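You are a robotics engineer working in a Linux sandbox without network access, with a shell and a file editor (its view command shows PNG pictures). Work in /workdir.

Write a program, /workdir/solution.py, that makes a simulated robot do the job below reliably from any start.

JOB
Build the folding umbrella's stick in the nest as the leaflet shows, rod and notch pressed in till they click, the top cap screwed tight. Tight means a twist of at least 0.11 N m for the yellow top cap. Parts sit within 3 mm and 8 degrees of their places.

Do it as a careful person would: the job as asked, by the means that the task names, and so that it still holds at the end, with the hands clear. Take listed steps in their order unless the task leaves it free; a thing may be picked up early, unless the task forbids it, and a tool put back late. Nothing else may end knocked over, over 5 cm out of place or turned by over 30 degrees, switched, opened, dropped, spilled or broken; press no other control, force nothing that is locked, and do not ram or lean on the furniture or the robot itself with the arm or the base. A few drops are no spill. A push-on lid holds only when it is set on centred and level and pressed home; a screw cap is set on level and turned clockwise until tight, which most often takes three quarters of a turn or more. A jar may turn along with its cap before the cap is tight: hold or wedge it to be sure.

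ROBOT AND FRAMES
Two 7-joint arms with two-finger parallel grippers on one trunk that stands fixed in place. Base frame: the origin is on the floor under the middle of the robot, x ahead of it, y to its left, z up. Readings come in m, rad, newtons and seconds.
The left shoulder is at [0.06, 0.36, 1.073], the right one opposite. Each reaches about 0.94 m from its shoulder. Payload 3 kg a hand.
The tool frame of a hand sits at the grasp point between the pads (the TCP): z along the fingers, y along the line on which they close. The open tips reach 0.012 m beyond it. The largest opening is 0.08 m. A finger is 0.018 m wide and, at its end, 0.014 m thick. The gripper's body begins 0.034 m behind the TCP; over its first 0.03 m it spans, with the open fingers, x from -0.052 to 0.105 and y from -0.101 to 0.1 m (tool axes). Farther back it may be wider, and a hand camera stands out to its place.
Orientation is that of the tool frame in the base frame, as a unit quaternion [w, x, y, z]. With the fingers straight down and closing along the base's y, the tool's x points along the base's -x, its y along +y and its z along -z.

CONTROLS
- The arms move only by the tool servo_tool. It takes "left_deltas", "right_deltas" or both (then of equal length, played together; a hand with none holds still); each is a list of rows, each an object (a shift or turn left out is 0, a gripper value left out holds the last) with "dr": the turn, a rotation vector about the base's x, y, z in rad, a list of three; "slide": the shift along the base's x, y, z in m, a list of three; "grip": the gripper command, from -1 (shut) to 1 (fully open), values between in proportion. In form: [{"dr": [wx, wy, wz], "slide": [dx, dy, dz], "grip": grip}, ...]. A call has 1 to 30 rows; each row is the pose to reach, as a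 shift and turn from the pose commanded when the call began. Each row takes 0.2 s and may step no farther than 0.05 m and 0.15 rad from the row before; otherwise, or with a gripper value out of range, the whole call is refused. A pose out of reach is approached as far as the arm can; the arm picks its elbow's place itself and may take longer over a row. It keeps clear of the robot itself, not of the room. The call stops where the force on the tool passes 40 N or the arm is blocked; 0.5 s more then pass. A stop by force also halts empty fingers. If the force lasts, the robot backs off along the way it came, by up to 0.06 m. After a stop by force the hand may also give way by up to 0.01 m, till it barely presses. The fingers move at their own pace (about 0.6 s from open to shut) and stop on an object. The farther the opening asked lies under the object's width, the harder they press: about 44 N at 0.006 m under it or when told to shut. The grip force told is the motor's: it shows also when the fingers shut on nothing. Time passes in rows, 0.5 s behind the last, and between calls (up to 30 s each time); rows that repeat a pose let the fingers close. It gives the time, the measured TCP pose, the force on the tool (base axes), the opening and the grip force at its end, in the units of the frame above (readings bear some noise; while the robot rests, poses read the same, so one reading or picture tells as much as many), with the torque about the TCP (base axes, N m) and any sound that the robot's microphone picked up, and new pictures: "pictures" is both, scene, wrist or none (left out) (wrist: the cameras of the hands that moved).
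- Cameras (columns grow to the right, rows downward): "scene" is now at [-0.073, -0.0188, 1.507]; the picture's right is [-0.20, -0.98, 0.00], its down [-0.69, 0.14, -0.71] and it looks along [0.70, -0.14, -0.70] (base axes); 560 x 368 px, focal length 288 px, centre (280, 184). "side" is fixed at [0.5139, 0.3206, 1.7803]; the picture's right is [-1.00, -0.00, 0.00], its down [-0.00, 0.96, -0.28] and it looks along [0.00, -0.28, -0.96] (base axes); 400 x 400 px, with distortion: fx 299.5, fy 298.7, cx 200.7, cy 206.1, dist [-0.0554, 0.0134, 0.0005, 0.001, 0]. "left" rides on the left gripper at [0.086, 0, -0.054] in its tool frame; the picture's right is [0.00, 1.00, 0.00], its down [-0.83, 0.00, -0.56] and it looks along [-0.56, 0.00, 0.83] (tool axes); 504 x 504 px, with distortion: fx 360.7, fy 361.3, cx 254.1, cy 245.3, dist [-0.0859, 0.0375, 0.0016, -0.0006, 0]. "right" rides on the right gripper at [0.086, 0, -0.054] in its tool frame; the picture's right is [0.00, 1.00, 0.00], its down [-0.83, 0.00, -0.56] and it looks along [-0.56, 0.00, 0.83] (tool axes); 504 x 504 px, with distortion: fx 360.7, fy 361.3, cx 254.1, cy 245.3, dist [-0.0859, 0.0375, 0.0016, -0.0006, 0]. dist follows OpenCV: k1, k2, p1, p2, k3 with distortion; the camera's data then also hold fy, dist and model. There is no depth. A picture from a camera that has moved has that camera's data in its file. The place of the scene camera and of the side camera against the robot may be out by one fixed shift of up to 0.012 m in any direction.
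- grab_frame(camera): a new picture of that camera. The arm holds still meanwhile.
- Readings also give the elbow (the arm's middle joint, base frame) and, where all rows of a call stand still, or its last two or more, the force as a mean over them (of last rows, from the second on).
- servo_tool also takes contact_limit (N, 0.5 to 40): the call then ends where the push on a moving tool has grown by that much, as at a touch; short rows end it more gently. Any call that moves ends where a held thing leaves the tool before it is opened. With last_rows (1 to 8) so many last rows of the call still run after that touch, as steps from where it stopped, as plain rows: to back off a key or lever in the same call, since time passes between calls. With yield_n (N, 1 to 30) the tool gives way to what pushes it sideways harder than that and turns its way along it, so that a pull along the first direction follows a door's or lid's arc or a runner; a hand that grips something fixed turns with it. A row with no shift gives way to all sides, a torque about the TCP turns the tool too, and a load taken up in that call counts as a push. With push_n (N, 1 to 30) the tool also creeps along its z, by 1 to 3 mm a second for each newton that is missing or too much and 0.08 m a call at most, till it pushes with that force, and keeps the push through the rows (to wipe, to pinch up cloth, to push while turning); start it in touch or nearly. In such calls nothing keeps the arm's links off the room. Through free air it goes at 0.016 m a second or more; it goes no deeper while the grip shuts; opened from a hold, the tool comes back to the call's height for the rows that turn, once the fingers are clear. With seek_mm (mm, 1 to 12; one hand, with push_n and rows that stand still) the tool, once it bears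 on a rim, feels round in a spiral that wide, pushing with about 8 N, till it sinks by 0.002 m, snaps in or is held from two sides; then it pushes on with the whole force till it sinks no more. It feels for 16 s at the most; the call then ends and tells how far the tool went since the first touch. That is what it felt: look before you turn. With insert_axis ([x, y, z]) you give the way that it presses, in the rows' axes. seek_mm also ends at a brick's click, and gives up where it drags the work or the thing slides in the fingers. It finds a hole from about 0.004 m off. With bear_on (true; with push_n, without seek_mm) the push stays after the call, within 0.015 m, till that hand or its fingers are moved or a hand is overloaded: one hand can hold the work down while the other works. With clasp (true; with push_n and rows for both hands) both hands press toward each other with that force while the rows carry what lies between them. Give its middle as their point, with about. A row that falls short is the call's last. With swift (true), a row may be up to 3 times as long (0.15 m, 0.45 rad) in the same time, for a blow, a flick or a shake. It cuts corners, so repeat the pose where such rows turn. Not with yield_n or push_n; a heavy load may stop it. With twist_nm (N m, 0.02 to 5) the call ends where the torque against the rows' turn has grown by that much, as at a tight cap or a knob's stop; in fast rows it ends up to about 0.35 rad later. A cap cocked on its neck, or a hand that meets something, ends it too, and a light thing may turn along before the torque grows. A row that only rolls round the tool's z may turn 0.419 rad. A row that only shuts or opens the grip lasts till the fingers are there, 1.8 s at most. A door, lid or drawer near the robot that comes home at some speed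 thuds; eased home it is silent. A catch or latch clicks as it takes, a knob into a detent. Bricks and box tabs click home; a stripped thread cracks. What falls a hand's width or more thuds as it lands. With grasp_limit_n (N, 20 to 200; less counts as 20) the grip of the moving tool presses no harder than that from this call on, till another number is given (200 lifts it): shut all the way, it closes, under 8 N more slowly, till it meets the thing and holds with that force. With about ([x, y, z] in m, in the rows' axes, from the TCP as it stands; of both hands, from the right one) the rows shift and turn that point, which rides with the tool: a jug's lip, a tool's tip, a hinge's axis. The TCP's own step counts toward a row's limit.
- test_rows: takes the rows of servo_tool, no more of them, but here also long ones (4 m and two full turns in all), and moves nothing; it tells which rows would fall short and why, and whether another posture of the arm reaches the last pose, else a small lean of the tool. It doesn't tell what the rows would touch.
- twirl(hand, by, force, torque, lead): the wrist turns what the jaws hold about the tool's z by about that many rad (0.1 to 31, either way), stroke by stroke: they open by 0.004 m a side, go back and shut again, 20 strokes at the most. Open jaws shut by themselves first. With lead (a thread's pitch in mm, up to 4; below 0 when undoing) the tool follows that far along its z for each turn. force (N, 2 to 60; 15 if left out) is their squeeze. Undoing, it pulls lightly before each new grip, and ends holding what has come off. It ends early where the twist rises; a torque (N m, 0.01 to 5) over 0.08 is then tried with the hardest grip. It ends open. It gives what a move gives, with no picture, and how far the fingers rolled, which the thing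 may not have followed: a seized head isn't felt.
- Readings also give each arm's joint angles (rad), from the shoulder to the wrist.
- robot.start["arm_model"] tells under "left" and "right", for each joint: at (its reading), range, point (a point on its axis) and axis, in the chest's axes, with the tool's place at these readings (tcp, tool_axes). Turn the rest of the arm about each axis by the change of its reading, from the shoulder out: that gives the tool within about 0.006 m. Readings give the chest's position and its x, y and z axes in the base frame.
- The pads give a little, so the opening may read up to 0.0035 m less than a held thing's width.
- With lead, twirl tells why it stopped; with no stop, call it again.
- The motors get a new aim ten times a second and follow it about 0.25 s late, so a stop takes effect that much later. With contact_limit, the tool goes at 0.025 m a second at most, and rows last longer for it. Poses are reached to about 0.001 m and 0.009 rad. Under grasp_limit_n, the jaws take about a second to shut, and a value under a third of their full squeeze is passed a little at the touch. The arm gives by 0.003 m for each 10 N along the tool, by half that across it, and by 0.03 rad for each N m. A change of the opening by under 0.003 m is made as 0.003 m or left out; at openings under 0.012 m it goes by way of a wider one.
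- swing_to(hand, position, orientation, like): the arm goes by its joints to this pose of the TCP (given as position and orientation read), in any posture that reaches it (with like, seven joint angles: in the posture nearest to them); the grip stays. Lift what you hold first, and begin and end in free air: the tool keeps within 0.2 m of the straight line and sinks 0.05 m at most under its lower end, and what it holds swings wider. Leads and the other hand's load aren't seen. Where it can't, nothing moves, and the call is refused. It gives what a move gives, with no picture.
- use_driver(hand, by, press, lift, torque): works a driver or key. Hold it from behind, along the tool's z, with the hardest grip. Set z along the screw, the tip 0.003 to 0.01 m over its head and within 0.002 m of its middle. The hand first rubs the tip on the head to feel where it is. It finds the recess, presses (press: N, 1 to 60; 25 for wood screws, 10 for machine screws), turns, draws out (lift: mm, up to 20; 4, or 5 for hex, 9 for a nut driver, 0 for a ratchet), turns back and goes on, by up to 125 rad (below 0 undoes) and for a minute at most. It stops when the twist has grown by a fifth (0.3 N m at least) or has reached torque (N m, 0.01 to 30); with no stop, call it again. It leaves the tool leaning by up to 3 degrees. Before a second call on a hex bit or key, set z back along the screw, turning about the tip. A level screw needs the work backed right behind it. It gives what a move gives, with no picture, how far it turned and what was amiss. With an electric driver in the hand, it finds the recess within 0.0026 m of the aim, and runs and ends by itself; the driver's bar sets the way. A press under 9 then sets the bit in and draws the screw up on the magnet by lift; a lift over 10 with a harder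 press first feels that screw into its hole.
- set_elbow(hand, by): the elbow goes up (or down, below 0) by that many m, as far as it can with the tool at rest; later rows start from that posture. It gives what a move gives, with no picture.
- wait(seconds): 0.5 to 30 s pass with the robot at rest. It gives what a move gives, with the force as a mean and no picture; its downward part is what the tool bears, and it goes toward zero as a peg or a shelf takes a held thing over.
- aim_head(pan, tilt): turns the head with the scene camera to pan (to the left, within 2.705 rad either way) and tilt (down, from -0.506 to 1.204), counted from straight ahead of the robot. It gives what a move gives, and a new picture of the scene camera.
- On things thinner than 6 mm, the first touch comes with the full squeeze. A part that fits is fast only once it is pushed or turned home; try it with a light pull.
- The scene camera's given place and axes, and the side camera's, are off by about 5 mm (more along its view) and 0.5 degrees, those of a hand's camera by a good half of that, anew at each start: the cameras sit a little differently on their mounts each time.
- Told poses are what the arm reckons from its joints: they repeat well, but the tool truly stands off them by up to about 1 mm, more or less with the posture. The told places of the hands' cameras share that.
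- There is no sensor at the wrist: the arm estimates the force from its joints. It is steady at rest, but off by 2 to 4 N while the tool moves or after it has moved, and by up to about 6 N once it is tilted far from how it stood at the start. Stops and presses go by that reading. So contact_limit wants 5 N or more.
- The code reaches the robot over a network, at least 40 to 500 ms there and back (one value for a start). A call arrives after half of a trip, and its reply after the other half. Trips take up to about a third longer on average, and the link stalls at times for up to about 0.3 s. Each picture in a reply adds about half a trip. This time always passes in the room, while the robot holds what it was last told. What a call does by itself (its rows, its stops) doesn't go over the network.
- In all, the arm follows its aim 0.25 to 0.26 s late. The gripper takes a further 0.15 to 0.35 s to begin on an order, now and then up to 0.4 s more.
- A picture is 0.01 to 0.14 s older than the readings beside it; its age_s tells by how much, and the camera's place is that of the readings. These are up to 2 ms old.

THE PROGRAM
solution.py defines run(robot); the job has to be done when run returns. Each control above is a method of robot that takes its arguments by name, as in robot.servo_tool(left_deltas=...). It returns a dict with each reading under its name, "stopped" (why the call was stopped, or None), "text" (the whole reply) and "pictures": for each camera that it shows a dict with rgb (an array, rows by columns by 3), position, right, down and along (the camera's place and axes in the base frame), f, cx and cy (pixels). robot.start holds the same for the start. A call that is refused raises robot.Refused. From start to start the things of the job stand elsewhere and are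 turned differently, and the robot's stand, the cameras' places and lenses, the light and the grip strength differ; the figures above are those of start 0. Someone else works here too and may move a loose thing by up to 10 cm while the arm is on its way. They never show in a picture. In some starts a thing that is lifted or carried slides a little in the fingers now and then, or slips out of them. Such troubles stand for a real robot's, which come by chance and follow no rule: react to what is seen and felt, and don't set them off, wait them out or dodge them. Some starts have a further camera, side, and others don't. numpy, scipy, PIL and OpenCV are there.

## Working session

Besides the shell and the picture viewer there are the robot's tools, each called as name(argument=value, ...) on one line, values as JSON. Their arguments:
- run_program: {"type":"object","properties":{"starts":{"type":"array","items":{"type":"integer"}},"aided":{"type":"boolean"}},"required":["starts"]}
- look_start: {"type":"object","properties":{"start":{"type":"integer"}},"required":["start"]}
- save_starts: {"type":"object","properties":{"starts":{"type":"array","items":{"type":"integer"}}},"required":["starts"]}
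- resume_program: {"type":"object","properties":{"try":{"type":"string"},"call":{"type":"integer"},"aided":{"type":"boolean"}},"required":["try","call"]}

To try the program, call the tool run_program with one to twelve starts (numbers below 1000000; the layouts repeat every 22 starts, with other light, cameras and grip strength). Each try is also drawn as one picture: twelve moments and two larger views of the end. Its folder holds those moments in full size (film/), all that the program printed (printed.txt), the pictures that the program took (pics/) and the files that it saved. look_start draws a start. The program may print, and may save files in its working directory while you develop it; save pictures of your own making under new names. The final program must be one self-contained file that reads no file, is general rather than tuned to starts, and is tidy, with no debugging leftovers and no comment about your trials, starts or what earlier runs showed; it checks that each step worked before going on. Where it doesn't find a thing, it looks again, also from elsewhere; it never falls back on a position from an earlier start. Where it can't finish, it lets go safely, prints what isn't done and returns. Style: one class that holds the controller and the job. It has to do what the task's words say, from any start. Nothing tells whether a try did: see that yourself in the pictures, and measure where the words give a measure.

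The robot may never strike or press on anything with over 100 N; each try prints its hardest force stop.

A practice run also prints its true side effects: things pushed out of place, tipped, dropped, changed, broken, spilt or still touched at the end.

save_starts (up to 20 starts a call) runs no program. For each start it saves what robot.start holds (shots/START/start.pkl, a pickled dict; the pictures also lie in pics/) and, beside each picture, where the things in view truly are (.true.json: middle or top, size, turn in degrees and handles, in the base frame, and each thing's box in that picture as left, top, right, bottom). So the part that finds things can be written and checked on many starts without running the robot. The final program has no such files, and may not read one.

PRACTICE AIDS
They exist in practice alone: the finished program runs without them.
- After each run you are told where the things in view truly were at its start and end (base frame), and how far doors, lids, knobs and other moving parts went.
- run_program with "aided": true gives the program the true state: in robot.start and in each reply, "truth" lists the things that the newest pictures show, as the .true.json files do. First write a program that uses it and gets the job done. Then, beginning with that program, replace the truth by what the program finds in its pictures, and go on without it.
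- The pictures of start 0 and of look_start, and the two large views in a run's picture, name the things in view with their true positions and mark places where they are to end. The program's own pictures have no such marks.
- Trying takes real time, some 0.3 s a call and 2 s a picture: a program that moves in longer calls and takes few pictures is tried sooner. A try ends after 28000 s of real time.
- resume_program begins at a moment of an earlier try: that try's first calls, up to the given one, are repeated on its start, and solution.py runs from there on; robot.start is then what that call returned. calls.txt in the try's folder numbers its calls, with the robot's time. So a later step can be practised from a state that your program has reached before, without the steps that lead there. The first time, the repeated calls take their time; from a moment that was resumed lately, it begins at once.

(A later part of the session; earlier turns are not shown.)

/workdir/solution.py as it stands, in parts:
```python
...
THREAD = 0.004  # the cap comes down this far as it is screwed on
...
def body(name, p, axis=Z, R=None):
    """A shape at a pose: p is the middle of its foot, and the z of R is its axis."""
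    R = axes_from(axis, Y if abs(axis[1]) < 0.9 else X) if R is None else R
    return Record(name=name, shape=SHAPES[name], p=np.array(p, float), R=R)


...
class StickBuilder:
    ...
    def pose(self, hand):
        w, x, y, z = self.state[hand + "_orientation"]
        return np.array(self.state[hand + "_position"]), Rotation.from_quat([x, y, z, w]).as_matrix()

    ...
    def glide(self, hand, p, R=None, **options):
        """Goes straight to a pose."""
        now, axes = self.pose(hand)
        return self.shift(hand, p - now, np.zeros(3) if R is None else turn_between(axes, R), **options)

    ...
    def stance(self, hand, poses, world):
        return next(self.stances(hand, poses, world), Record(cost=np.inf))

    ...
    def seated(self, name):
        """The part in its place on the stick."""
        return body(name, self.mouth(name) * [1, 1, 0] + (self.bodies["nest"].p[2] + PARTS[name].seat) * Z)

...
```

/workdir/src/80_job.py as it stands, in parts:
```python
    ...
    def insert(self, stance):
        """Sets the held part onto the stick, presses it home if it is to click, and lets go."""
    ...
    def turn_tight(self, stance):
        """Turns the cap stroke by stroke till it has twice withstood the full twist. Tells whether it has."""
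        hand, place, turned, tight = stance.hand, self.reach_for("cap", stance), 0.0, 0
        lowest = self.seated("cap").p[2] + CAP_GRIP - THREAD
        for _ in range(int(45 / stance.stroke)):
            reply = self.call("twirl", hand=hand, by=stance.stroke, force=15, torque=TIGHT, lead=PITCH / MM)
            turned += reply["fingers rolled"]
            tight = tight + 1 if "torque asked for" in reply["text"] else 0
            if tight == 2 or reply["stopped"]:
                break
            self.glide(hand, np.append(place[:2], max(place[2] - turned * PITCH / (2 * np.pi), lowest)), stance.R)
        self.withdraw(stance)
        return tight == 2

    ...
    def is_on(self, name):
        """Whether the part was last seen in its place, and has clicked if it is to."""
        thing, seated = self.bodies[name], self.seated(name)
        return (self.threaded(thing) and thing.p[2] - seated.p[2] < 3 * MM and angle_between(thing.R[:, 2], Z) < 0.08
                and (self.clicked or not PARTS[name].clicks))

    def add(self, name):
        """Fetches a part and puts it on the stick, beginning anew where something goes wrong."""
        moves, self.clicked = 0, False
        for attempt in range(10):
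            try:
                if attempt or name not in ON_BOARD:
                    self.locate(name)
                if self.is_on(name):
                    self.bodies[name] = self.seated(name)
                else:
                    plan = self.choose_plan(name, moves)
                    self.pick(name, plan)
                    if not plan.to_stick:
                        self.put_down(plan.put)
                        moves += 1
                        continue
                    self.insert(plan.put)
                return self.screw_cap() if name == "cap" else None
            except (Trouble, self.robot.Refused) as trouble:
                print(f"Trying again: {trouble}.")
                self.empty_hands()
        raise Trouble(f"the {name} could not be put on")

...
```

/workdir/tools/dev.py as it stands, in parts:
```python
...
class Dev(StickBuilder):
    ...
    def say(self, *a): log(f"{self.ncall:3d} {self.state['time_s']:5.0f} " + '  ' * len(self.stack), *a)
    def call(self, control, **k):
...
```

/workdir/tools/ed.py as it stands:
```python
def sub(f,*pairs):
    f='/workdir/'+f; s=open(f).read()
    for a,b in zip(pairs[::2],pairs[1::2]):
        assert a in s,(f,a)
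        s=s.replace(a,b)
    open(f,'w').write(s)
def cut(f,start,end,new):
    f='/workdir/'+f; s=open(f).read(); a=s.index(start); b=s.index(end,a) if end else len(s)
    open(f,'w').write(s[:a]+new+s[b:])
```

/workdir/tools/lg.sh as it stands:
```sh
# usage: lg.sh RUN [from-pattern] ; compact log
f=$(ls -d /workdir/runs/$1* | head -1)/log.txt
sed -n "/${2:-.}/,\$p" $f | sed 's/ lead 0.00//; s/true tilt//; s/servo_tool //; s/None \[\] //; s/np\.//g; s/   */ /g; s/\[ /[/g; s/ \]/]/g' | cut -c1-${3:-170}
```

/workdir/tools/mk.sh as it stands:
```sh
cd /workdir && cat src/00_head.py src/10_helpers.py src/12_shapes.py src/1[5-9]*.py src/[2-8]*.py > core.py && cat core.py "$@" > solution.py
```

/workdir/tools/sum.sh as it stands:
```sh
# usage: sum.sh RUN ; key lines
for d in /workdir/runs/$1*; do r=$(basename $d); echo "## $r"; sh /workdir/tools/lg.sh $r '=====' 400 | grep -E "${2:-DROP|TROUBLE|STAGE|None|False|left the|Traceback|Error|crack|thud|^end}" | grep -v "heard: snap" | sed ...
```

```bash
cd /workdir && cat src/40_see.py src/50_find.py
```

```text
    # ---------------------------------------------------------------- seeing

    def photograph(self, *hands):
        """New views from these hands' cameras."""
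        still = {hand + "_deltas": [{"slide": [0.0, 0.0, 0.0]}] for hand in hands}
        pictures = self.call("servo_tool", pictures="wrist", **still)["pictures"]
        return [self.view(hand, pictures.get(hand) or self.robot.grab_frame(camera=hand)["pictures"][hand])
                for hand in hands]

    def view(self, hand, picture):
        """A picture with its camera's pose, its gradients and the hands that may hide things in it."""
        arm, (p, R) = self.arms[hand], self.pose(hand)
        smooth = cv2.GaussianBlur(np.asarray(picture["rgb"], np.float32), (0, 0), 0.7)
        slopes = [cv2.Sobel(smooth, -1, dx, 1 - dx) / 8 for dx in (1, 0)]
        return Record(hand=hand, posture=self.joints(hand),
                      p=p + R @ (arm.eye + arm.eye_error), R=R @ arm.eye_axes, offset=np.zeros(2),
                      focal=np.array([picture["f"], picture.get("fy", picture["f"])]),
                      centre=np.array([picture["cx"], picture["cy"]]), lens=picture.get("dist", np.zeros(5)),
                      size=np.array(smooth.shape[1::-1]), rgb=smooth, slopes=slopes, masks={},
                      grain=2.0 * np.median(np.linalg.norm(slopes[0], axis=2)) + 1.5,
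                      hands=[(*self.pose(h), self.opening(h)) for h in OTHER])

    @staticmethod
    def project(view, points):
        """Pixels of points; far outside the picture for those behind or beside the camera."""
        local = (points - view.p) @ view.R
        xy = np.clip(local[..., :2] / np.maximum(local[..., 2:], 1e-3), -1.2, 1.2)
        x, y = xy[..., 0], xy[..., 1]
        k1, k2, p1, p2, k3 = view.lens
        rr = x * x + y * y
        radial = 1 + rr * (k1 + rr * (k2 + rr * k3))
        bent = np.stack([x * radial + 2 * p1 * x * y + p2 * (rr + 2 * x * x),
                         y * radial + p1 * (rr + 2 * y * y) + 2 * p2 * x * y], -1)
        return np.where(local[..., 2:] > 0.01, bent * view.focal + view.centre + view.offset, -1e3)

    @staticmethod
    def rays(view, pixels):
        """The lines of sight of rows of pixels."""
        plain = ((pixels - view.centre - view.offset) / view.focal)[:, None]
        xy = cv2.undistortPoints(plain, np.eye(3), np.array(view.lens, float))[:, 0]
        return np.column_stack([xy, np.ones(len(xy))]) @ view.R.T

    @staticmethod
    def sample(image, pixels):
        """The image's values at rows of pixels."""
        flat = np.asarray(pixels, np.float32).reshape(-1, 2)
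        padded = np.resize(flat, (len(flat) // 512 + 1, 512, 2))
        values = cv2.remap(image, padded, None, cv2.INTER_LINEAR, borderMode=cv2.BORDER_REPLICATE)
        return values.reshape(-1, *image.shape[2:])[:len(flat)].reshape(*pixels.shape[:-1], *image.shape[2:])

    def visible(self, view, points, things=(), hands=True):
        """Which points lie in the picture, with no hand and none of the things in front."""
        pixels = self.project(view, points)
        seen = np.all((pixels > 2) & (pixels < view.size - 3), 1)
        sights = unit(points - view.p)
        for thing in things:
            middle = on_axis(thing, 0.5) - view.p
            if middle @ middle - np.max(sights @ middle) ** 2 > (thing.shape.height / 2 + thing.shape.radius) ** 2:
                continue
            start, way = (points - thing.p) @ thing.R, (view.p - points) @ thing.R + 1e-9
            nearest = -np.sum(start[:, :2] * way[:, :2], 1) / np.sum(way[:, :2] ** 2, 1)
            for r0, z0, r1, z1 in thing.shape.bands:
                a, b = (z0 + 0.05 * MM - start[:, 2]) / way[:, 2], (z1 - 0.05 * MM - start[:, 2]) / way[:, 2]
                enter, leave = np.maximum(np.minimum(a, b), 0), np.minimum(np.maximum(a, b), 1)
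                passing = start + way * np.minimum(np.maximum(nearest, enter), leave)[:, None]
                radius = np.interp(passing[:, 2], [z0, z1], [r0, r1])
                seen &= (leave <= enter) | (np.hypot(passing[:, 0], passing[:, 1]) > radius - 0.05 * MM)
        for p, R, opening in view.hands if hands else ():
            boxes, eye = hand_boxes(opening), (view.p - p) @ R
            low, high = boxes[:, 0:6:2] - [MM, 0, MM] - eye, boxes[:, 1:6:2] + [MM, 0, MM] - eye
            apart = np.any((low > 0.02) | (high < -0.02), 1)
            way = ((points - view.p) @ R + 1e-9).T[:, None]
            a, b = low[apart].T[:, :, None] / way, high[apart].T[:, :, None] / way
            seen &= np.all(np.minimum(np.maximum(a, b).min(0), 1) < np.maximum(np.minimum(a, b).max(0), 0), 0)
        return seen

    def outline(self, view, thing, others=()):
        """The body's edges as the view should show them: points, pixels, normals and weights."""
        eye = (view.p - thing.p) @ thing.R
        marks = [thing.shape.marks]
        for r0, z0, r1, z1 in thing.shape.bands:
            graze = (r0 + (eye[2] - z0) * (r1 - r0) / (z1 - z0)) / max(np.hypot(*eye[:2]), 1e-6)
            if z1 - z0 > 2 * MM and abs(graze) < 1:
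                for side in bearing(np.arctan2(eye[1], eye[0]) + np.arccos(graze) * np.array([1, -1])):
                    marks.append(line_marks(np.array([r0 * side + z0 * Z, r1 * side + z1 * Z]), 1.5 * MM))
        marks = np.vstack(marks)
        points, steps = marks[:, :3] @ thing.R.T + thing.p, marks[:, 3:] @ thing.R.T
        seen = self.visible(view, points, [thing, *others], thing.name != "pads")
        points, steps = points[seen], steps[seen]
        pixels = self.project(view, points)
        along = self.project(view, points + steps / 2) - self.project(view, points - steps / 2) + 1e-9
        weight = np.minimum(np.linalg.norm(along, axis=1) / 3, 1)
        return points, pixels, unit(along) @ [[0, 1], [-1, 0]], weight

    def edges_near(self, view, pixels, normals, reach):
        """The strongest few edges across each point's normal: their distances and strengths."""
        steps = np.arange(-np.ceil(reach), np.ceil(reach) + 0.1, 0.5)
        places = pixels[:, None] + steps[:, None] * normals[:, None]
        dx, dy = (self.sample(slope, places) for slope in view.slopes)
        nx, ny = normals[:, None, :1], normals[:, None, 1:]
        across, along = np.sum((dx * nx + dy * ny) ** 2, 2), np.sum((dy * nx - dx * ny) ** 2, 2)
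        before, here, after = across[:, :-2], across[:, 1:-1], across[:, 2:]
        strength = here / (here + 4 * along[:, 1:-1] + view.grain ** 2) * ((here > before) & (here >= after))
        distance = steps[1:-1] + 0.25 * (before - after) / np.minimum(before - 2 * here + after, -1e-9)
        best = np.argsort(-strength, 1)[:, :int(3 + reach // 4)]
        strength = np.take_along_axis(strength, best, 1)
        return np.where(strength > 0, np.take_along_axis(distance, best, 1), 0), strength

    def fit(self, thing, views, ways, slack=0.0, others=(), zoom=0.0):
        """Lays a body's outline over the edges in the views.

        The pose may be off in the given ways, and each picture by about slack pixels and by the
        share zoom in scale. The result also tells the share of the outline that lies on edges
        (support) and each picture's offset.
        """
        views = [Record(**vars(view)) for view in views]
        size = len(ways) + 3 * len(views)
        total = np.zeros(size)
        for widths in ([2.5, 1.8, 1.2], [1.4, 1.0, 0.8], [0.9, 0.8, 0.8]):
            rough, middle = widths[0] > 2, on_axis(thing, 0.5)
            slope, found, strength, weight = self.edge_terms(thing, views, ways, slack, zoom, others, rough)
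            tries = self.likely_steps(slope, found, strength, weight) if rough else np.zeros((1, size))
            for width in np.repeat(widths, 2):
                miss = (tries @ slope.T)[:, :, None] - found
                pull = strength * np.exp(-0.5 * (miss / width) ** 2)
                worth = np.log1p(pull.max(2) / 0.15) @ weight - 2 * np.sum((total + tries) ** 2, 1)
                share = pull * (weight / (pull.sum(2) + 0.15))[:, :, None]
                normal = (slope.T * share.sum(2)[:, None]) @ slope + np.eye(size)
                tries = rotated(np.linalg.inv(normal), np.sum(share * found, 2) @ slope - total)
            best = np.argmax(worth)
            total += tries[best]
            change = tries[best, :len(ways)] @ ways
            spin = turn(change[3:])
            thing = body(thing.name, middle + change[:3] + spin @ (thing.p - middle), R=spin @ thing.R)
            for view, step in zip(views, tries[best, len(ways):].reshape(-1, 3)):
                view.offset, view.p = view.offset + slack * step[:2], view.p + zoom * step[2] * (middle - view.p)
        thing.support = pull[best].max(1) @ weight / (weight.sum() + 5)
        thing.offsets = [view.offset for view in views]
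        return thing

    def edge_terms(self, thing, views, ways, slack, zoom, others, wide):
        """For all outline points: how each unknown moves it along its normal, and the edges near it."""
        terms, middle = [], on_axis(thing, 0.5)
        for k, view in enumerate(views):
            points, pixels, normals, weight = self.outline(view, thing, others)
            moves = ways[:, None, :3] + np.cross(ways[:, None, 3:], points - middle)
            slope = np.zeros((len(points), len(ways) + 3 * len(views)))
            slope[:, :len(ways)] = np.sum((self.project(view, points + 0.01 * moves) - pixels) * normals, 2).T * 100
            outward = np.sum((pixels - self.project(view, middle)) * normals, 1)
            slope[:, len(ways) + 3 * k:len(ways) + 3 * k + 3] = np.column_stack([slack * normals, zoom * outward])
            terms.append((view, pixels, normals, slope, weight / max(1, weight.sum() / 60)))
        slope = np.vstack([term[3] for term in terms])
        reach = np.clip(2.5 * np.linalg.norm(slope, axis=1).max(initial=0) + 3, 5, 45) if wide else 5
        edges = [self.edges_near(view, pixels, normals, reach) for view, pixels, normals, _, _ in terms]
        found, strength = (np.vstack(column) for column in zip(*edges))
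        return slope, found, strength, np.concatenate([term[4] for term in terms])

    def likely_steps(self, slope, found, strength, weight):
        """A few changes of the unknowns that bring much of the outline near to edges."""
        some = np.arange(0, len(slope), 1 + len(slope) // 250)
        scale = np.arange(-60.0, 61.0)
        tries = self.random.normal(size=(3000, slope.shape[1])) * self.random.uniform(0.3, 1.3, (3000, 1))
        for width, keep in ((3.0, 40), (2.0, 10)):
            near = strength[some, :, None] * np.exp(-0.5 * ((scale - found[some, :, None]) / width) ** 2)
            table = np.log1p(near.max(1) / 0.15) * weight[some, None] * len(slope) / max(len(some), 1)
            moved = np.clip(np.rint(tries @ slope[some].T), -60, 60).astype(int) + 60
            worth = table[np.arange(len(some)), moved].sum(1) - 2 * np.sum(tries ** 2, 1)
            best = tries[np.argsort(-worth)[:keep]]
            jitter = np.minimum(2.5 / (np.abs(slope).max(0, initial=0) + 1e-9), 0.5)
            tries = np.repeat(best, 50, 0) + jitter * self.random.normal(size=(50 * keep, slope.shape[1]))
        return np.vstack([np.zeros(slope.shape[1]), best])

    def calibrate(self, hand, views):
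        """Finds how the camera sits on its mount from where it shows the open pads."""
        errors = []
        for view in views:
            p, R, _ = view.hands[list(OTHER).index(hand)]
            pads = self.fit(body("pads", p, R=R), [view], freedom(R.T * 3.5 * MM))
            errors.append((pads.support, (p - pads.p) @ R))
        good = [error for support, error in errors if support > max(errors, key=lambda e: e[0])[0] - 0.1]
        self.arms[hand].eye_error = self.arms[hand].eye_error + np.median(good, 0)
        for view in views:
            view.p = view.p + view.hands[list(OTHER).index(hand)][1] @ np.median(good, 0)

    # ---------------------------------------------------------------- colours

    @staticmethod
    def tints(view, floor=4):
        """Redness, blueness and lightness of each pixel, on a log scale that flattens below the floor."""
        red, green, blue = np.log(view.rgb + floor).transpose(2, 0, 1)
        return np.dstack([red - green, blue - green, (red + green + blue) / 3])

    def learn_wood(self, hand, views):
        """Takes the commonest warm colour in these views for the bench's wood."""
        tints = np.vstack([self.tints(view)[::4, ::4].reshape(-1, 3) for view in views])
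        wood = np.median(tints[tints[:, 0] - tints[:, 1] > 0.35], 0)
        self.arms[hand].wood = np.median(tints[np.abs(tints - wood)[:, :2].max(1) < 0.1], 0)

    def mask(self, view, colour):
        """Where the view has that colour; "new" is what isn't wood and wasn't there at the first look."""
        if colour == "new" and colour not in view.masks:
            view.masks[colour] = self.changes(view)
        elif colour not in view.masks:
            tints = self.tints(view) - self.arms[view.hand].wood
            view.masks[colour] = cv2.inRange(tints, *zip(*COLOURS[colour])).astype(np.float32) / 255
        return view.masks[colour]

    def changes(self, view):
        """Where the view differs from the first one from its place; not a number on the known parts."""
        first = min(self.first_views, key=lambda first: np.linalg.norm(first.p - view.p))
        before, now, near = self.tints(first, 25), self.tints(view, 25), np.ones((5, 5))
        now -= np.median(now - before, (0, 1))
        more, less = now - cv2.dilate(before, near), cv2.erode(before, near) - now
        changed = np.any((more > [0.05, 0.06, 0.15]) | (less > [0.05, 0.06, 0.45]), 2) * (1 - self.mask(view, "wood"))
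        changed, known = cv2.morphologyEx(changed, cv2.MORPH_OPEN, np.ones((3, 3))), np.zeros(now.shape[:2], np.uint8)
        for name in self.bodies.keys() & PARTS.keys():
            pixels = self.project(view, cover_of(self.bodies[name])[:, :3])
            cv2.fillConvexPoly(known, cv2.convexHull(pixels.astype(np.int32)), 1)
        changed[cv2.dilate(known, near) > 0] = np.nan
        return changed

    def unhidden(self, view):
        """Where no hand is in the way of the view."""
        if "unhidden" not in view.masks:
            rows, columns = grid(*[np.arange(2.5, size, 6) for size in view.size[::-1]])
            rays = self.rays(view, np.column_stack([columns, rows]))
            reach = (view.p[2] - self.bench) / np.maximum(-rays[:, 2:], 0.3)
            seen = self.visible(view, view.p + reach * rays).reshape(len(set(rows)), -1)
            view.masks["unhidden"] = cv2.resize(seen.astype(np.float32), tuple(view.size))
        return view.masks["unhidden"]

    def colour_share(self, views, colour, points, doubt=0.5):
        """For each point, the share of the views showing it that have the colour there."""
        hits = count = 0.0
        for view in views:
            pixels = self.project(view, points)
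            both = self.sample(np.dstack([self.mask(view, colour), self.unhidden(view)]), pixels)
            seen = (both[..., 0] >= 0) & (both[..., 1] > 0.9) & np.all((pixels > 0) & (pixels < view.size - 1), -1)
            hits, count = hits + np.where(seen, both[..., 0], 0), count + seen
        return hits / (count + doubt + 1e-9)

    def colour_map(self, views, colour, height, step, doubt=0.5):
        """A level grid over the work area, and the colour's share at its points."""
        points = np.stack(np.meshgrid(*[np.arange(low, high, step) for low, high in WORK_AREA], [height],
                                      indexing="ij"), -1)[:, :, 0]
        return points, self.colour_share(views, colour, points, doubt).astype(np.float32)

    def blobs(self, views, name):
        """Places where the views agree on a patch of the part's colour and size, the best first.

        For a long part the patch is its top, were it standing upright.
        """
        part, step, found = PARTS[name], 0.003, []
        inner, outer = part.core / step, part.span / step
        distance = np.hypot(*np.meshgrid(*[np.arange(-int(outer + 3), int(outer + 3) + 1)] * 2))
        disc, ring = distance <= inner, (distance > outer) & (distance < outer + 3)
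        lowest = SHAPES[name].height if name in LONG else min(part.core, SHAPES[name].height)
        for height in lowest + np.arange(0, 0.025, 0.006 if name in LONG else 0.012):
            points, share = self.colour_map(views, part.colour, self.bench + height, step)
            score = cv2.filter2D(share, -1, disc / disc.sum() - ring / ring.sum())
            peaks = (score == cv2.dilate(score, np.ones((9, 9)))) & (score > 0.2)
            found += zip(score[peaks], points[peaks])
        best = []
        for score, point in sorted(found, key=lambda entry: -entry[0]):
            if all(np.linalg.norm(point - other) > 0.025 for _, other in best):
                best.append((score, point))
        return best

    def streaks(self, views, name, slope):
        """Rough poses in which a long part of about that slope would explain what is new, the best first."""
        length, radius = SHAPES[name].height, PARTS[name].width / 2
        maps = [self.colour_map(views, "new", self.bench + radius + rise, 0.004) for rise in (0.0, 0.012, 0.024)]
        seeds = np.vstack([points[share > 0.3] for points, share in maps])
        if not len(seeds):
            return []
        axes = bearing(self.random.uniform(0, 2 * np.pi, 5000), slope)
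        middles = self.random.choice(seeds, len(axes)) + axes * self.random.uniform(0, length / 2, (len(axes), 1))
        along = np.append(np.linspace(-0.45, 0.45, 10) * length, [-length / 2 - 8 * MM, length / 2 + 8 * MM])
        for spread in (6 * MM, 3 * MM, 2 * MM, 1 * MM, 0.0):
            line = middles[:, None] + along[:, None] * axes[:, None]
            aside = (radius + 6 * MM) * unit(np.cross(axes, Z))[:, None]
            on, left, right = (self.colour_share(views, "new", line + side * aside) for side in (0, 1, -1))
            score = on[:, :-2].mean(1) - 0.15 * on[:, -2:].sum(1) - 0.4 * (left + right).mean(1)
            score -= 10 * np.abs(line[:, :-2, 2].min(1) - self.bench - radius - 8 * MM).clip(10 * MM) - 0.1
            best = np.repeat(np.argsort(-score)[:60], 25)
            jitter = spread * self.random.normal(size=(2, len(best), 3))
            axes = unit(axes[best] + 2 * jitter[1] * [1, 1, 0.3] / length)
            middles, score = middles[best] + jitter[0], score[best]
        found = []
        for value, middle, axis in zip(score[::25], middles[::25], axes[::25]):
            if value > 0.12 and all(np.linalg.norm(middle - on_axis(other, 0.5)) > 0.02 for _, other in found):
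                found.append((value, body(name, middle - length / 2 * axis, axis)))
        return found

    # ---------------------------------------------------------------- finding things

    def grazing_planes(self, view, name, centre):
        """Planes through the camera that touch the part's patch of colour: normals and offsets."""
        part, ahead = PARTS[name], unit(centre - view.p)
        scale = view.focal[0] / ((centre - view.p) @ view.R[:, 2])
        patch = cv2.morphologyEx(self.mask(view, part.colour), cv2.MORPH_CLOSE, np.ones((3, 3)))
        patch = cv2.morphologyEx(patch, cv2.MORPH_OPEN, np.ones((2, 2))) * (self.unhidden(view) > 0.5)
        rows, columns = np.nonzero(patch)
        labels = cv2.connectedComponents(patch.astype(np.uint8))[1][rows, columns]
        pixels = np.column_stack([columns, rows]) - 0.5
        away = np.linalg.norm(pixels - self.project(view, centre), axis=1) / scale
        pixels = pixels[np.isin(labels, labels[away < 1.2 * part.core]) & (away < 1.25 * part.span)]
        if len(pixels) < (part.core * scale) ** 2:
            return np.zeros((0, 4))
        rays = self.rays(view, pixels)
        sideways = bearing(np.arange(24) * np.pi / 12) @ axes_along(ahead).T
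        normals = unit(sideways - np.outer((sideways @ rays.T / (rays @ ahead)).max(1), ahead))
        return np.column_stack([normals, normals @ view.p - 0.3 / scale])

    def poses_within(self, name, planes, centre, count):
        """Distinct poses in which the part would touch the planes: upright, inverted and the closest."""
        form, normals = SHAPES[name], planes[:, :3]
        index = np.arange(800)
        axes = bearing(index * np.pi * (3 - np.sqrt(5)), np.arcsin(1 - 2 * index / index[-1]))
        radii, heights = form.bands.reshape(-1, 2).T
        along = (axes @ normals.T)[:, :, None]
        reach = ((heights - form.height / 2) * along + radii * np.sqrt(1 - along ** 2)).max(2)
        wanted, middles = planes[:, 3] - reach - normals @ centre, np.zeros((len(axes), 3))
        for width in np.geomspace(4 * MM, 0.8 * MM, 6):
            weight = 1 / (1 + ((middles @ normals.T - wanted) / width) ** 2)
            normal = (normals.T * weight[:, None]) @ normals + 0.02 * np.eye(3)
            middles = rotated(np.linalg.inv(normal), (weight * wanted) @ normals)
        poses = []
        for k in [0, -1, *np.argsort(-weight.sum(1))]:
            if len(poses) < count and all(axes[k] @ other.R[:, 2] < np.cos(0.4) for other in poses):
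                poses.append(body(name, centre + middles[k] - axes[k] * form.height / 2, axes[k]))
        return poses

    def end_darkness(self, views, thing):
        """How much darker the middle of the top is than the face round it, less the same for the foot."""
        evidence = 0.0
        for share, sign in ((1, 1), (0, -1)):
            ring = bearing(np.arange(12) * np.pi / 6) @ thing.R.T
            points = on_axis(thing, share) + np.vstack([2 * MM * ring, 0.5 * thing.shape.radius * ring])
            contrasts = []
            for view in views:
                facing = sign * unit(view.p - points[0]) @ thing.R[:, 2]
                if facing > 0.3 and self.visible(view, points).all():
                    light = np.log(self.sample(view.rgb, self.project(view, points)).sum(1) + 12)
                    contrasts.append(np.median(light[12:]) - np.median(light[:12]))
            evidence += sign * (np.mean(contrasts) - 0.2) if contrasts else 0.0
        return evidence

    def recognise(self, guess, views, count=10):
        """The pose of the part near the guess which best explains the views, if any does."""
        name, centre, poses, doubt = guess.name, on_axis(guess, 0.5), [guess], (2.5 * MM, 2.5 * MM, 6 * MM, 0.05)
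        if name not in LONG:
            planes = [self.grazing_planes(view, name, centre) for view in views]
            views = [view for view, own in zip(views, planes) if len(own)]
            if len(views) < 2:
                return None
            poses, doubt = self.poses_within(name, np.vstack(planes), centre, count), (1.5 * MM,) * 3 + (0.12,)

        def refined(pose):
            ways = freedom((pose.R * doubt[:3]).T, doubt[3] * pose.R.T[:2])
            if name in LONG and abs(guess.R[2, 2]) < 0.025:
                ways *= [1, 1, 0.4, 0.25, 0.25, 1]  # it lies flat, and is not to be taken for its shadow
            pose = self.fit(pose, views, ways, 1.0, self.others(name))
            pose.worth = pose.support + 0.3 * PARTS[name].hole * np.clip(self.end_darkness(views, pose), -0.3, 0.3)
            return pose

        poses = [refined(pose) for pose in poses]
        best = max(poses, key=lambda pose: pose.worth)
        poses += [refined(best), refined(flipped(best))]
        best = max(poses, key=lambda pose: pose.worth)
        rivals = [pose.worth for pose in poses if pose.R[:, 2] @ best.R[:, 2] < 0.95]
        best.lead = 1.0 if name in REVERSIBLE else best.worth - max(rivals)
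        if name in REVERSIBLE and best.R[2, 2] < 0:
            vars(best).update(vars(flipped(best)))
        return best

    def find_nest(self, views):
        """The nest, which also gives the height of the bench."""
        distance = 0.005 * np.hypot(*np.meshgrid(*[np.arange(-17, 18)] * 2))
        disc, ring = distance < 0.045, (distance > 0.072) & (distance < 0.085)
        found = []
        for height in np.arange(0.68, 0.81, 0.01):
            points, share = self.colour_map(views, "slate", height, 0.005, 1.0)
            score = cv2.filter2D(share, -1, disc / disc.sum() - ring / ring.sum())
            found.append((score.max(), points.reshape(-1, 3)[np.argmax(score)]))
        place = max(found, key=lambda entry: entry[0])[1]
        ways = freedom(np.diag([4, 4, 10]) * MM, [0.15 * Z])
        return max((self.fit(body("nest", place, R=turn(yaw * Z)), views, ways, 1.0)
                    for yaw in np.arange(6) * np.pi / 6), key=lambda nest: nest.support)

    def find_board(self, views):
        """The parts board, from the white rosette and the black tube that stand on it."""
        found = []
        for _, rosette in self.blobs(views, "rosette")[:3]:
            axes = turn(np.outer(np.arange(0, 2 * np.pi, 0.03), Z))
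            places = rosette * [1, 1, 0] + (self.bench + BOARD_TOP) * Z - axes @ (ON_BOARD["rosette"] * [1, 1, 0])
            tube = (places + axes @ ON_BOARD["black tube"])[:, None] + np.outer(spaced(0.01, 0.1, 0.01), Z)
            best = np.argmax(self.colour_share(views, "black", tube).mean(1))
            found.append(self.fit(body("board", places[best], R=axes[best]), views,
                                  freedom(3 * MM * np.eye(3), [0.04 * Z]), 1.0))
        return max(found, key=lambda board: board.support, default=None)

    def find_leaflet(self, views):
        """The leaflet's stand, from the corner where it begins to cover the wood."""
        points, wood = self.colour_map(views, "wood", self.bench, 0.005, 0.0)
        pattern = np.zeros((49, 15))
        pattern[6:43, :6], pattern[:4, 8:], pattern[6:43, 8:] = 0.7 / (37 * 6), 0.3 / (4 * 7), -1 / (37 * 7)
        corner = points.reshape(-1, 3)[np.argmax(cv2.filter2D(wood, -1, pattern))]
        leaflet = body("leaflet", corner + 0.21 * Y)
        slides = np.diag([8, 6, 0.5]) * MM
        ways = np.vstack([freedom(slides), np.hstack([np.cross(0.06 * Z, leaflet.p - corner), 0.06 * Z])])
        return self.fit(leaflet, views, ways, 1.0)
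```

```bash
cd /workdir && for s in 1 15 3; do echo "## $s"; sh tools/lg.sh 025_start$s 'screw_cap' 200 | grep -E "torque|TROUBLE|reach_for|fit |\. (right|left)" | head -22; done
```

```text
## 1
361 712 reach_for notch
365 718 fit notch [770.58 228.4 890.85] tilt 1.8 s 0.40 err [-0.04 -1.3 -0.15] 0 moved [-0.15 -1.28 0.03] off [0. 0.]
367 721 . right [767.8 221.9 887.9] F [-0.7 -1.5 -1.7] open 40.7
368 723 reach_for cap
372 731 fit cap [771.39 229.42 916.73] tilt 0.0 s 0.51 err [0.39 -0.58 -0.87] 0 moved [0.6 -0.61 -0.09] off [0. 0.]
374 734 . left [771.4 229.1 928.2] F [1.5 0.1 0.6] open 39.9
423 999 . twirl left the twist at the wrist rose to the torque asked for [] [771.1 229.2 926.] F [1. 0.1 -0.8] open 38.4
423 999 ['fingers rolled: 0.349', 'strokes: 2', 'stopped: the twist at the wrist rose to the torque asked for'] q7 1.19 T 0.06 0.01 [('cap', 0.922, -62.0), ('not', 0.906, 85.0)]
427 1004 TROUBLE the cap did not come tight
438 1029 reach_for notch
443 1038 fit notch [770.78 229. 890.8] tilt 1.8 s 0.41 err [0.16 -0.71 -0.2] 0 moved [0.2 0.59 -0.05] off [0. 0.]
445 1041 . right [767.3 222.6 887.9] F [-1. -1.2 -1.6] open 41.0
446 1043 reach_for cap
450 1051 fit cap [770.72 226.07 916.64] tilt 0.0 s 0.28 err [0.72 -3.93 4.04] 0 moved [-0.63 -2.92 -0.17] off [0. 0.]
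452 1054 . left [771.2 226.8 928.1] F [0.5 -0.4 -0.8] open 38.4
453 1067 . twirl left the twist at the wrist rose to the torque asked for [] [770.5 226.9 927.8] F [-0.2 0.7 -0.5] open 38.4
453 1067 ['fingers rolled: 0.035', 'strokes: 2', 'stopped: the twist at the wrist rose to the torque asked for'] q7 1.54 T 0.11 0.33 [('cap', 0.921, -64.0), ('not', 0.906, 85.0)]
457 1072 TROUBLE the cap did not come tight
469 1097 reach_for notch
474 1106 fit notch [770.03 228.94 890.78] tilt 1.8 s 0.43 err [0.41 -0.76 -0.23] 0 moved [-0.75 -0.05 -0.03] off [0. 0.]
476 1109 . right [767.1 221.8 887.4] F [0. -1.7 -3.1] open 41.0
477 1110 reach_for cap
## 15
298 628 reach_for notch
303 636 fit notch [670.8 28.87 891.4] tilt 1.7 s 0.39 err [-0.38 -0.74 0.4] 0 moved [-0.61 0.03 -0.05] off [0. 0.]
305 639 . right [671. 25.9 888.8] F [-2.5 2.1 1.1] open 41.2
306 641 reach_for cap
311 650 fit cap [669.31 31.08 917.3] tilt 0.0 s 0.38 err [-1.69 1.08 0.7] 0 moved [-0.51 0.48 -0.15] off [0. 0.]
313 653 . left [670.1 31. 928.5] F [0.9 2.3 3.9] open 40.0
346 864 . twirl left the twist at the wrist rose to the torque asked for [] [669.3 31. 926.9] F [0.7 1.7 2.5] open 38.4
346 864 ['fingers rolled: 0.035', 'strokes: 2', 'stopped: the twist at the wrist rose to the torque asked for'] q7 -0.46 T 0.12 -0.02 [('cap', 0.921, 138.0), ('not', 0.906, 74.0)]
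350 870 TROUBLE the cap did not come tight
358 898 reach_for notch
362 905 fit notch [670.03 29.27 891.37] tilt 1.7 s 0.40 err [-0.14 -0.34 0.36] 0 moved [-0.77 0.4 -0.04] off [0. 0.]
364 909 . right [669.5 25.4 888.1] F [-2.2 0.4 -1.1] open 41.5
365 910 reach_for cap
370 919 fit cap [672.07 28. 917.47] tilt 0.0 s 0.16 err [2.07 -2. 4.87] 0 moved [1.63 -1.65 0.03] off [0. 0.]
370 919 TROUBLE the cap is no longer where it was
380 953 reach_for notch
384 960 fit notch [670.12 29.27 891.32] tilt 1.7 s 0.40 err [-0.06 -0.33 0.31] 0 moved [0.09 0.01 -0.05] off [0. 0.]
386 964 . right [669.6 26. 888.6] F [-2.6 0.2 0.5] open 40.6
387 966 reach_for cap
392 973 fit cap [668.12 31.21 917.37] tilt 0.0 s 0.23 err [-1.88 1.21 4.77] 0 moved [-1.56 1.16 -0.07] off [0. 0.]
394 977 . left [668.9 30.9 928.4] F [0.5 0.4 3.9] open 38.4
395 990 . twirl left the twist at the wrist rose to the torque asked for [] [669.1 30.6 929.5] F [0.3 0.4 2.7] open 38.7
## 3
326 659 reach_for notch
332 670 fit notch [669.37 29.87 891.13] tilt 1.1 s 0.41 err [-0.34 -1.13 0.13] 0 moved [0.56 -0.61 -0.01] off [0. 0.]
334 673 . right [667.6 27.4 888.3] F [-3.7 0.1 -1.9] open 40.9
335 674 reach_for cap
341 683 fit cap [668.83 29.9 917.03] tilt 0.0 s 0.46 err [-0.17 -1.1 0.43] 1 moved [-0.16 -0.3 -0.1] off [0. 0.]
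343 687 . left [668.6 29.7 927.9] F [1.9 -0.1 -1.2] open 39.9
382 917 . twirl left the twist at the wrist rose to the torque asked for [] [669. 31.1 926.6] F [-0.4 0.3 -0.3] open 38.3
382 917 ['fingers rolled: 0.646', 'strokes: 2', 'stopped: the twist at the wrist rose to the torque asked for'] q7 1.71 T -0.05 -0.89 [('cap', 0.921, 137.0), ('not', 0.906, -100.0)]
386 922 TROUBLE the cap did not come tight
396 948 reach_for notch
401 956 fit notch [668.95 29.61 891.13] tilt 1.1 s 0.39 err [0.24 -0.39 0.12] 0 moved [-0.43 -0.26 -0.] off [0. 0.]
403 959 . right [667. 26.2 888.] F [-3.5 0.8 -2.9] open 41.3
404 961 reach_for cap
410 969 fit cap [669.35 28.68 917.07] tilt 0.0 s 0.23 err [-0.65 -2.32 4.47] 0 moved [-0.6 -1.19 -0.06] off [0. 0.]
412 973 . left [669.3 28.6 928.5] F [-0.6 0.9 0.7] open 38.3
413 985 . twirl left the twist at the wrist rose to the torque asked for [] [669.1 28.2 928.3] F [0.8 1.6 -0.5] open 38.3
413 985 ['fingers rolled: 0.035', 'strokes: 2', 'stopped: the twist at the wrist rose to the torque asked for'] q7 1.64 T -0.03 -0.56 [('cap', 0.921, 136.0), ('not', 0.906, -102.0)]
417 991 TROUBLE the cap did not come tight
427 1016 reach_for notch
432 1025 fit notch [669.17 30.17 891.12] tilt 1.1 s 0.39 err [-0.54 -0.83 0.11] 0 moved [0.23 0.56 -0.01] off [0. 0.]
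434 1028 . right [667.5 26.7 887.9] F [-4.4 -0.7 -2.8] open 41.3
435 1030 reach_for cap
```

```bash
cd /workdir && python3 - <<'E'
import sys; sys.path.insert(0,'tools')
from ed import *
sub('src/80_job.py',
'''            if tight == 2 or reply["stopped"]:
                break
''','''            if tight == 2 or (reply["stopped"] and not tight):
                break
''',
'''                if self.is_on(name):
                    self.bodies[name] = self.seated(name)
''','''                if self.is_on(name):
                    sunk = np.clip(self.seated(name).p[2] - self.bodies[name].p[2], 0, THREAD) * (name == "cap")
                    self.bodies[name] = body(name, self.seated(name).p - sunk * Z)
''')
E
cat > /tmp/x.py <<'E'

def _withdraw(self, stance, f=Dev.withdraw):
    if hasattr(stance, 'stroke') and self.bodies['nest'].p[1] < 0.05:
        for tq in (0.16, 0.2, 0.25, 0.3, 0.4, 0.5, 0.7):
            self.glide(stance.hand, self.pose(stance.hand)[0], stance.R)
            self.say('LADDER', tq)
            r = self.call('twirl', hand=stance.hand, by=1.0, force=15, torque=tq, lead=1.0)
            self.say(r['text'].replace('\n', ' | ')[-330:])
    return f(self, stance)
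Dev.withdraw = _withdraw
E
sh tools/mk.sh tools/dev.py /tmp/x.py; python3 -c "import ast;ast.parse(open('solution.py').read())"; sh tools/sum.sh 025 'DROP|TROUBLE|STAGE|None|False|left the|Traceback|Error|crack|thud|=====|plan' 150 | grep -v "cap is no longer\|did not come tight\|screw_cap" | head -120
```

```text
## 025_start1
 18 27 ===== add handle real 48s
 24 56 plan right STAGE cost 1.00 (0.17,0.13) lean 0 foot [0. 0. 33.5] to [636. -176. 754.31] tilt 0 14s
 34 87 . right stopped in row 5 (right hand): the held thing left the tool [] [748.6 -178.7 795.1] F [-1.3 -0.4 -0.2] open 0.0
 34 87 TROUBLE the handle is no longer in the right hand
 62 144 plan right STAGE cost 1.00 (0.17,0.13) lean 0 foot [0. 0. 33.5] to [636. -176. 754.31] tilt 0 11s
 80 187 plan left stick cost 0.93 (0.73,0.20) lean 0 foot [0. 0. 33.5] to [771.8 230.37 771.31] tilt 0 0s
106 235 ===== add rod real 203s
106 235 plan left stick cost 0.35 (0.19,0.16) lean 0 foot [0. 0. 95.5] to [770.47 230.14 857.32] tilt 0 1s
136 284 ===== add silver tube real 233s
136 284 plan left stick cost 1.19 (0.68,0.51) lean 0 foot [0. 0. 79.5] to [770.1 230.18 863.32] tilt 0 1s
162 334 ===== add black tube real 268s
162 334 plan left stick cost 1.25 (0.20,0.49) lean -15 foot [21.22 0. 82.71] to [769.23 228.75 876.2] tilt 0 1s
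187 380 ===== add runner real 307s
199 404 plan right STAGE cost 7.89 (0.38,0.16) lean 105 foot [-29.94 0. -4.52] to [630.6 -166.64 741.7] tilt 75 11s
218 452 plan left stick cost 1.66 (0.28,0.30) lean -45 foot [21.92 0. 25.42] to [767.66 228.57 871.29] tilt 0 1s
247 506 ===== add notch real 410s
256 524 plan left stick cost 0.30 (0.15,0.15) lean 0 foot [0. 0. 17.5] to [770.76 230.23 908.32] tilt 0 1s
281 563 ===== add rosette real 448s
281 563 plan left stick cost 0.41 (0.20,0.21) lean 0 foot [0. 0. 5.5] to [770.77 229.5 914.32] tilt 0 1s
306 601 ===== add cap real 473s
316 619 plan right STAGE cost 2.96 (1.40,0.16) lean 30 foot [-7. 0. 15.62] to [636.88 -177.52 737.85] tilt 0 8s
334 661 plan left stick cost 1.06 (0.21,0.14) lean -15 foot [3.11 0. 15.09] to [770.63 229.74 932.2] tilt 0 1s
423 999 . twirl left the twist at the wrist rose to the torque asked for [] [771.1 229.2 926.] F [1. 0.1 -0.8] open 38.4
453 1067 . twirl left the twist at the wrist rose to the torque asked for [] [770.5 226.9 927.8] F [-0.2 0.7 -0.5] open 38.4
484 1134 . twirl left the twist at the wrist rose to the torque asked for [] [771. 226.8 929.7] F [-0.3 -1.3 -1.4] open 38.0
508 1178 TROUBLE the fingers met something on their way to the notch
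536 1242 . twirl left the twist at the wrist rose to the torque asked for [] [770.5 226.8 928.2] F [0.7 -0.4 -0.5] open 38.4
566 1306 . twirl left the twist at the wrist rose to the torque asked for [] [770.3 228.4 927.9] F [0.2 0.3 0.1] open 38.4
596 1371 . twirl left the twist at the wrist rose to the torque asked for [] [770.5 226.1 928.6] F [1.3 -0.1 0.1] open 38.4
627 1436 . twirl left the twist at the wrist rose to the torque asked for [] [771. 226.2 928.2] F [1.3 0.1 -1.5] open 38.4
658 1501 . twirl left the twist at the wrist rose to the torque asked for [] [772.1 225.5 927.6] F [0.6 0.1 -1.4] open 38.4
662 1506 TROUBLE the cap could not be put on
## 025_start15
 18 32 ===== add handle real 47s
 24 56 plan right stick cost 0.29 (0.11,0.18) lean 0 foot [0. 0. 33.5] to [669.57 29.41 771.95] tilt 0 1s
 47 104 ===== add rod real 100s
 47 104 plan right stick cost 0.31 (0.15,0.17) lean 0 foot [0. 0. 95.5] to [669.3 29.48 857.95] tilt 0 1s
 77 160 ===== add silver tube real 144s
 77 160 plan right stick cost 0.66 (0.14,0.52) lean 0 foot [0. 0. 79.5] to [669.44 29.82 863.95] tilt 0 1s
103 213 ===== add black tube real 185s
103 213 plan right stick cost 0.62 (0.13,0.49) lean 0 foot [0. 0. 85.5] to [669.43 30.4 876.95] tilt 0 1s
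127 264 ===== add runner real 226s
140 291 plan right stick cost 0.30 (0.13,0.16) lean 0 foot [0. 0. 34.5] to [669.8 30.35 872.95] tilt 0 0s
160 333 ===== add notch real 270s
170 353 plan right stick cost 0.94 (0.62,0.16) lean 0 foot [0. 0. 20.5] to [669.8 30.25 911.95] tilt 0 0s
195 401 ===== add rosette real 323s
195 401 plan right stick cost 0.34 (0.12,0.21) lean 0 foot [0. 0. 5.5] to [670.24 30.28 914.95] tilt 0 1s
220 449 ===== add cap real 361s
235 482 plan left STAGE cost 11.74 (3.12,0.23) lean -135 foot [2.83 0. 0.67] to [532. -2. 738.53] tilt 105 4s
270 565 plan right stick cost 1.70 (0.19,0.22) lean -45 foot [4.95 0. 11.99] to [670.21 25.25 929.42] tilt 0 0s
346 864 . twirl left the twist at the wrist rose to the torque asked for [] [669.3 31. 926.9] F [0.7 1.7 2.5] open 38.4
395 990 . twirl left the twist at the wrist rose to the torque asked for [] [669.1 30.6 929.5] F [0.3 0.4 2.7] open 38.7
444 1119 . twirl left the twist at the wrist rose to the torque asked for [] [668.6 31.7 928.7] F [1.2 1. 3.] open 38.4
471 1192 . twirl left the twist at the wrist rose to the torque asked for [] [670. 31.2 928.4] F [0.4 2.9 5.6] open 38.4
498 1264 . twirl left the twist at the wrist rose to the torque asked for [] [669. 31.4 928.9] F [0.4 0.3 5.5] open 38.4
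525 1337 . twirl left the twist at the wrist rose to the torque asked for [] [668.6 30.6 929.1] F [-0.1 3.7 4.9] open 38.4
552 1411 . twirl left the twist at the wrist rose to the torque asked for [] [668.6 31.3 929.1] F [-0.3 3.3 2.9] open 38.4
556 1417 TROUBLE the cap could not be put on
## 025_start3
 18 29 ===== add handle real 47s
 22 51 plan right stick cost 0.32 (0.14,0.18) lean 0 foot [0. 0. 33.5] to [669.82 30.16 771.63] tilt 0 1s
 42 90 ===== add rod real 90s
 42 90 plan right stick cost 0.30 (0.14,0.17) lean 0 foot [0. 0. 95.5] to [669.22 29.59 857.63] tilt 0 1s
 70 138 ===== add silver tube real 126s
 70 138 plan right stick cost 0.65 (0.13,0.52) lean 0 foot [0. 0. 79.5] to [669.69 30.33 863.63] tilt 0 1s
 93 183 ===== add black tube real 161s
 93 183 plan right stick cost 0.61 (0.12,0.49) lean 0 foot [0. 0. 85.5] to [669.21 29.94 876.63] tilt 0 1s
117 231 ===== add runner real 202s
127 254 plan right stick cost 0.28 (0.12,0.16) lean 0 foot [0. 0. 34.5] to [668.96 29.96 872.63] tilt 0 1s
149 294 ===== add notch real 247s
171 336 plan left STAGE cost 9.06 (0.99,0.20) lean 150 foot [-7. 0. -8.62] to [546.28 37.02 739.61] tilt 105 4s
200 393 plan left STAGE cost 7.90 (0.61,0.20) lean 135 foot [-7.78 0. -4.28] to [544.76 34.39 739.11] tilt 90 3s
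224 452 plan right stick cost 2.62 (0.18,0.21) lean -90 foot [14. 0. 8.] to [669. 22.61 905.13] tilt 0 2s
254 508 ===== add rosette real 401s
254 508 plan right stick cost 0.34 (0.12,0.23) lean 0 foot [0. 0. 5.5] to [669.72 30.78 914.63] tilt 0 0s
281 557 ===== add cap real 438s
297 593 plan right stick cost 1.79 (0.19,0.14) lean -30 foot [0.8 0. 16.89] to [662.95 26.69 932.16] tilt 0 3s
382 917 . twirl left the twist at the wrist rose to the torque asked for [] [669. 31.1 926.6] F [-0.4 0.3 -0.3] open 38.3
413 985 . twirl left the twist at the wrist rose to the torque asked for [] [669.1 28.2 928.3] F [0.8 1.6 -0.5] open 38.3
444 1054 . twirl left the twist at the wrist rose to the torque asked for [] [669.5 27.1 928.2] F [-0.6 0.5 -0.6] open 38.3
475 1129 . twirl left the twist at the wrist rose to the torque asked for [] [668.6 26.6 928.8] F [-0.3 0.8 -1.6] open 38.3
532 1251 . twirl left the twist at the wrist rose to the torque asked for [] [668.3 27.7 929.3] F [0.8 1.3 -0.5] open 38.3
563 1324 . twirl left the twist at the wrist rose to the torque asked for [] [668.4 27. 928.6] F [1.4 3. -1.2] open 38.3
594 1391 . twirl left the twist at the wrist rose to the torque asked for [] [668.1 29. 928.2] F [0.8 -0.7 -0.6] open 38.3
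651 1514 . twirl left the twist at the wrist rose to the torque asked for [] [667.4 28.2 928.6] F [0.5 2.1 0.3] open 38.3
655 1520 TROUBLE the cap could not be put on
## 025_start6
 17 30 ===== add handle real 49s
 21 50 plan right stick cost 0.31 (0.10,0.20) lean 0 foot [0. 0. 33.5] to [719.69 31.51 771.55] tilt 0 2s
 44 95 ===== add rod real 100s
 44 95 plan right stick cost 0.35 (0.16,0.19) lean 0 foot [0. 0. 95.5] to [720.27 30.47 857.55] tilt 0 1s
 74 150 ===== add silver tube real 143s
 74 150 plan right stick cost 0.70 (0.15,0.55) lean 0 foot [0. 0. 79.5] to [719.76 29.8 863.55] tilt 0 1s
 98 194 ===== add black tube real 177s
 98 194 plan right stick cost 0.68 (0.14,0.54) lean 0 foot [0. 0. 85.5] to [719.67 30.32 876.55] tilt 0 1s
122 242 ===== add runner real 216s
131 258 plan right stick cost 0.33 (0.14,0.19) lean 0 foot [0. 0. 34.5] to [719.25 30.4 872.55] tilt 0 1s
151 299 ===== add notch real 252s
165 329 plan left STAGE cost 8.25 (0.24,0.21) lean -135 foot [9.9 0. -6.4] to [602.64 2.35 740.09] tilt 105 8s
193 393 plan right stick cost 4.21 (0.86,0.44) lean -105 foot [12.18 0. 6.45] to [714.35 22.75 901.15] tilt 0 2s
225 452 ===== add rosette real 368s
225 452 plan right stick cost 0.37 (0.13,0.24) lean 0 foot [0. 0. 5.5] to [718.99 29.75 914.55] tilt 0 1s
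254 505 ===== add cap real 407s
263 522 plan right stick cost 0.51 (0.32,0.19) lean 0 foot [0. 0. 13.] to [719.62 30.59 930.05] tilt 0 1s
339 808 . twirl left the twist at the wrist rose to the torque asked for [] [718.2 30.9 927.1] F [1.3 1. -1.2] open 38.2
541 1272 TROUBLE the cap could not be put on
```

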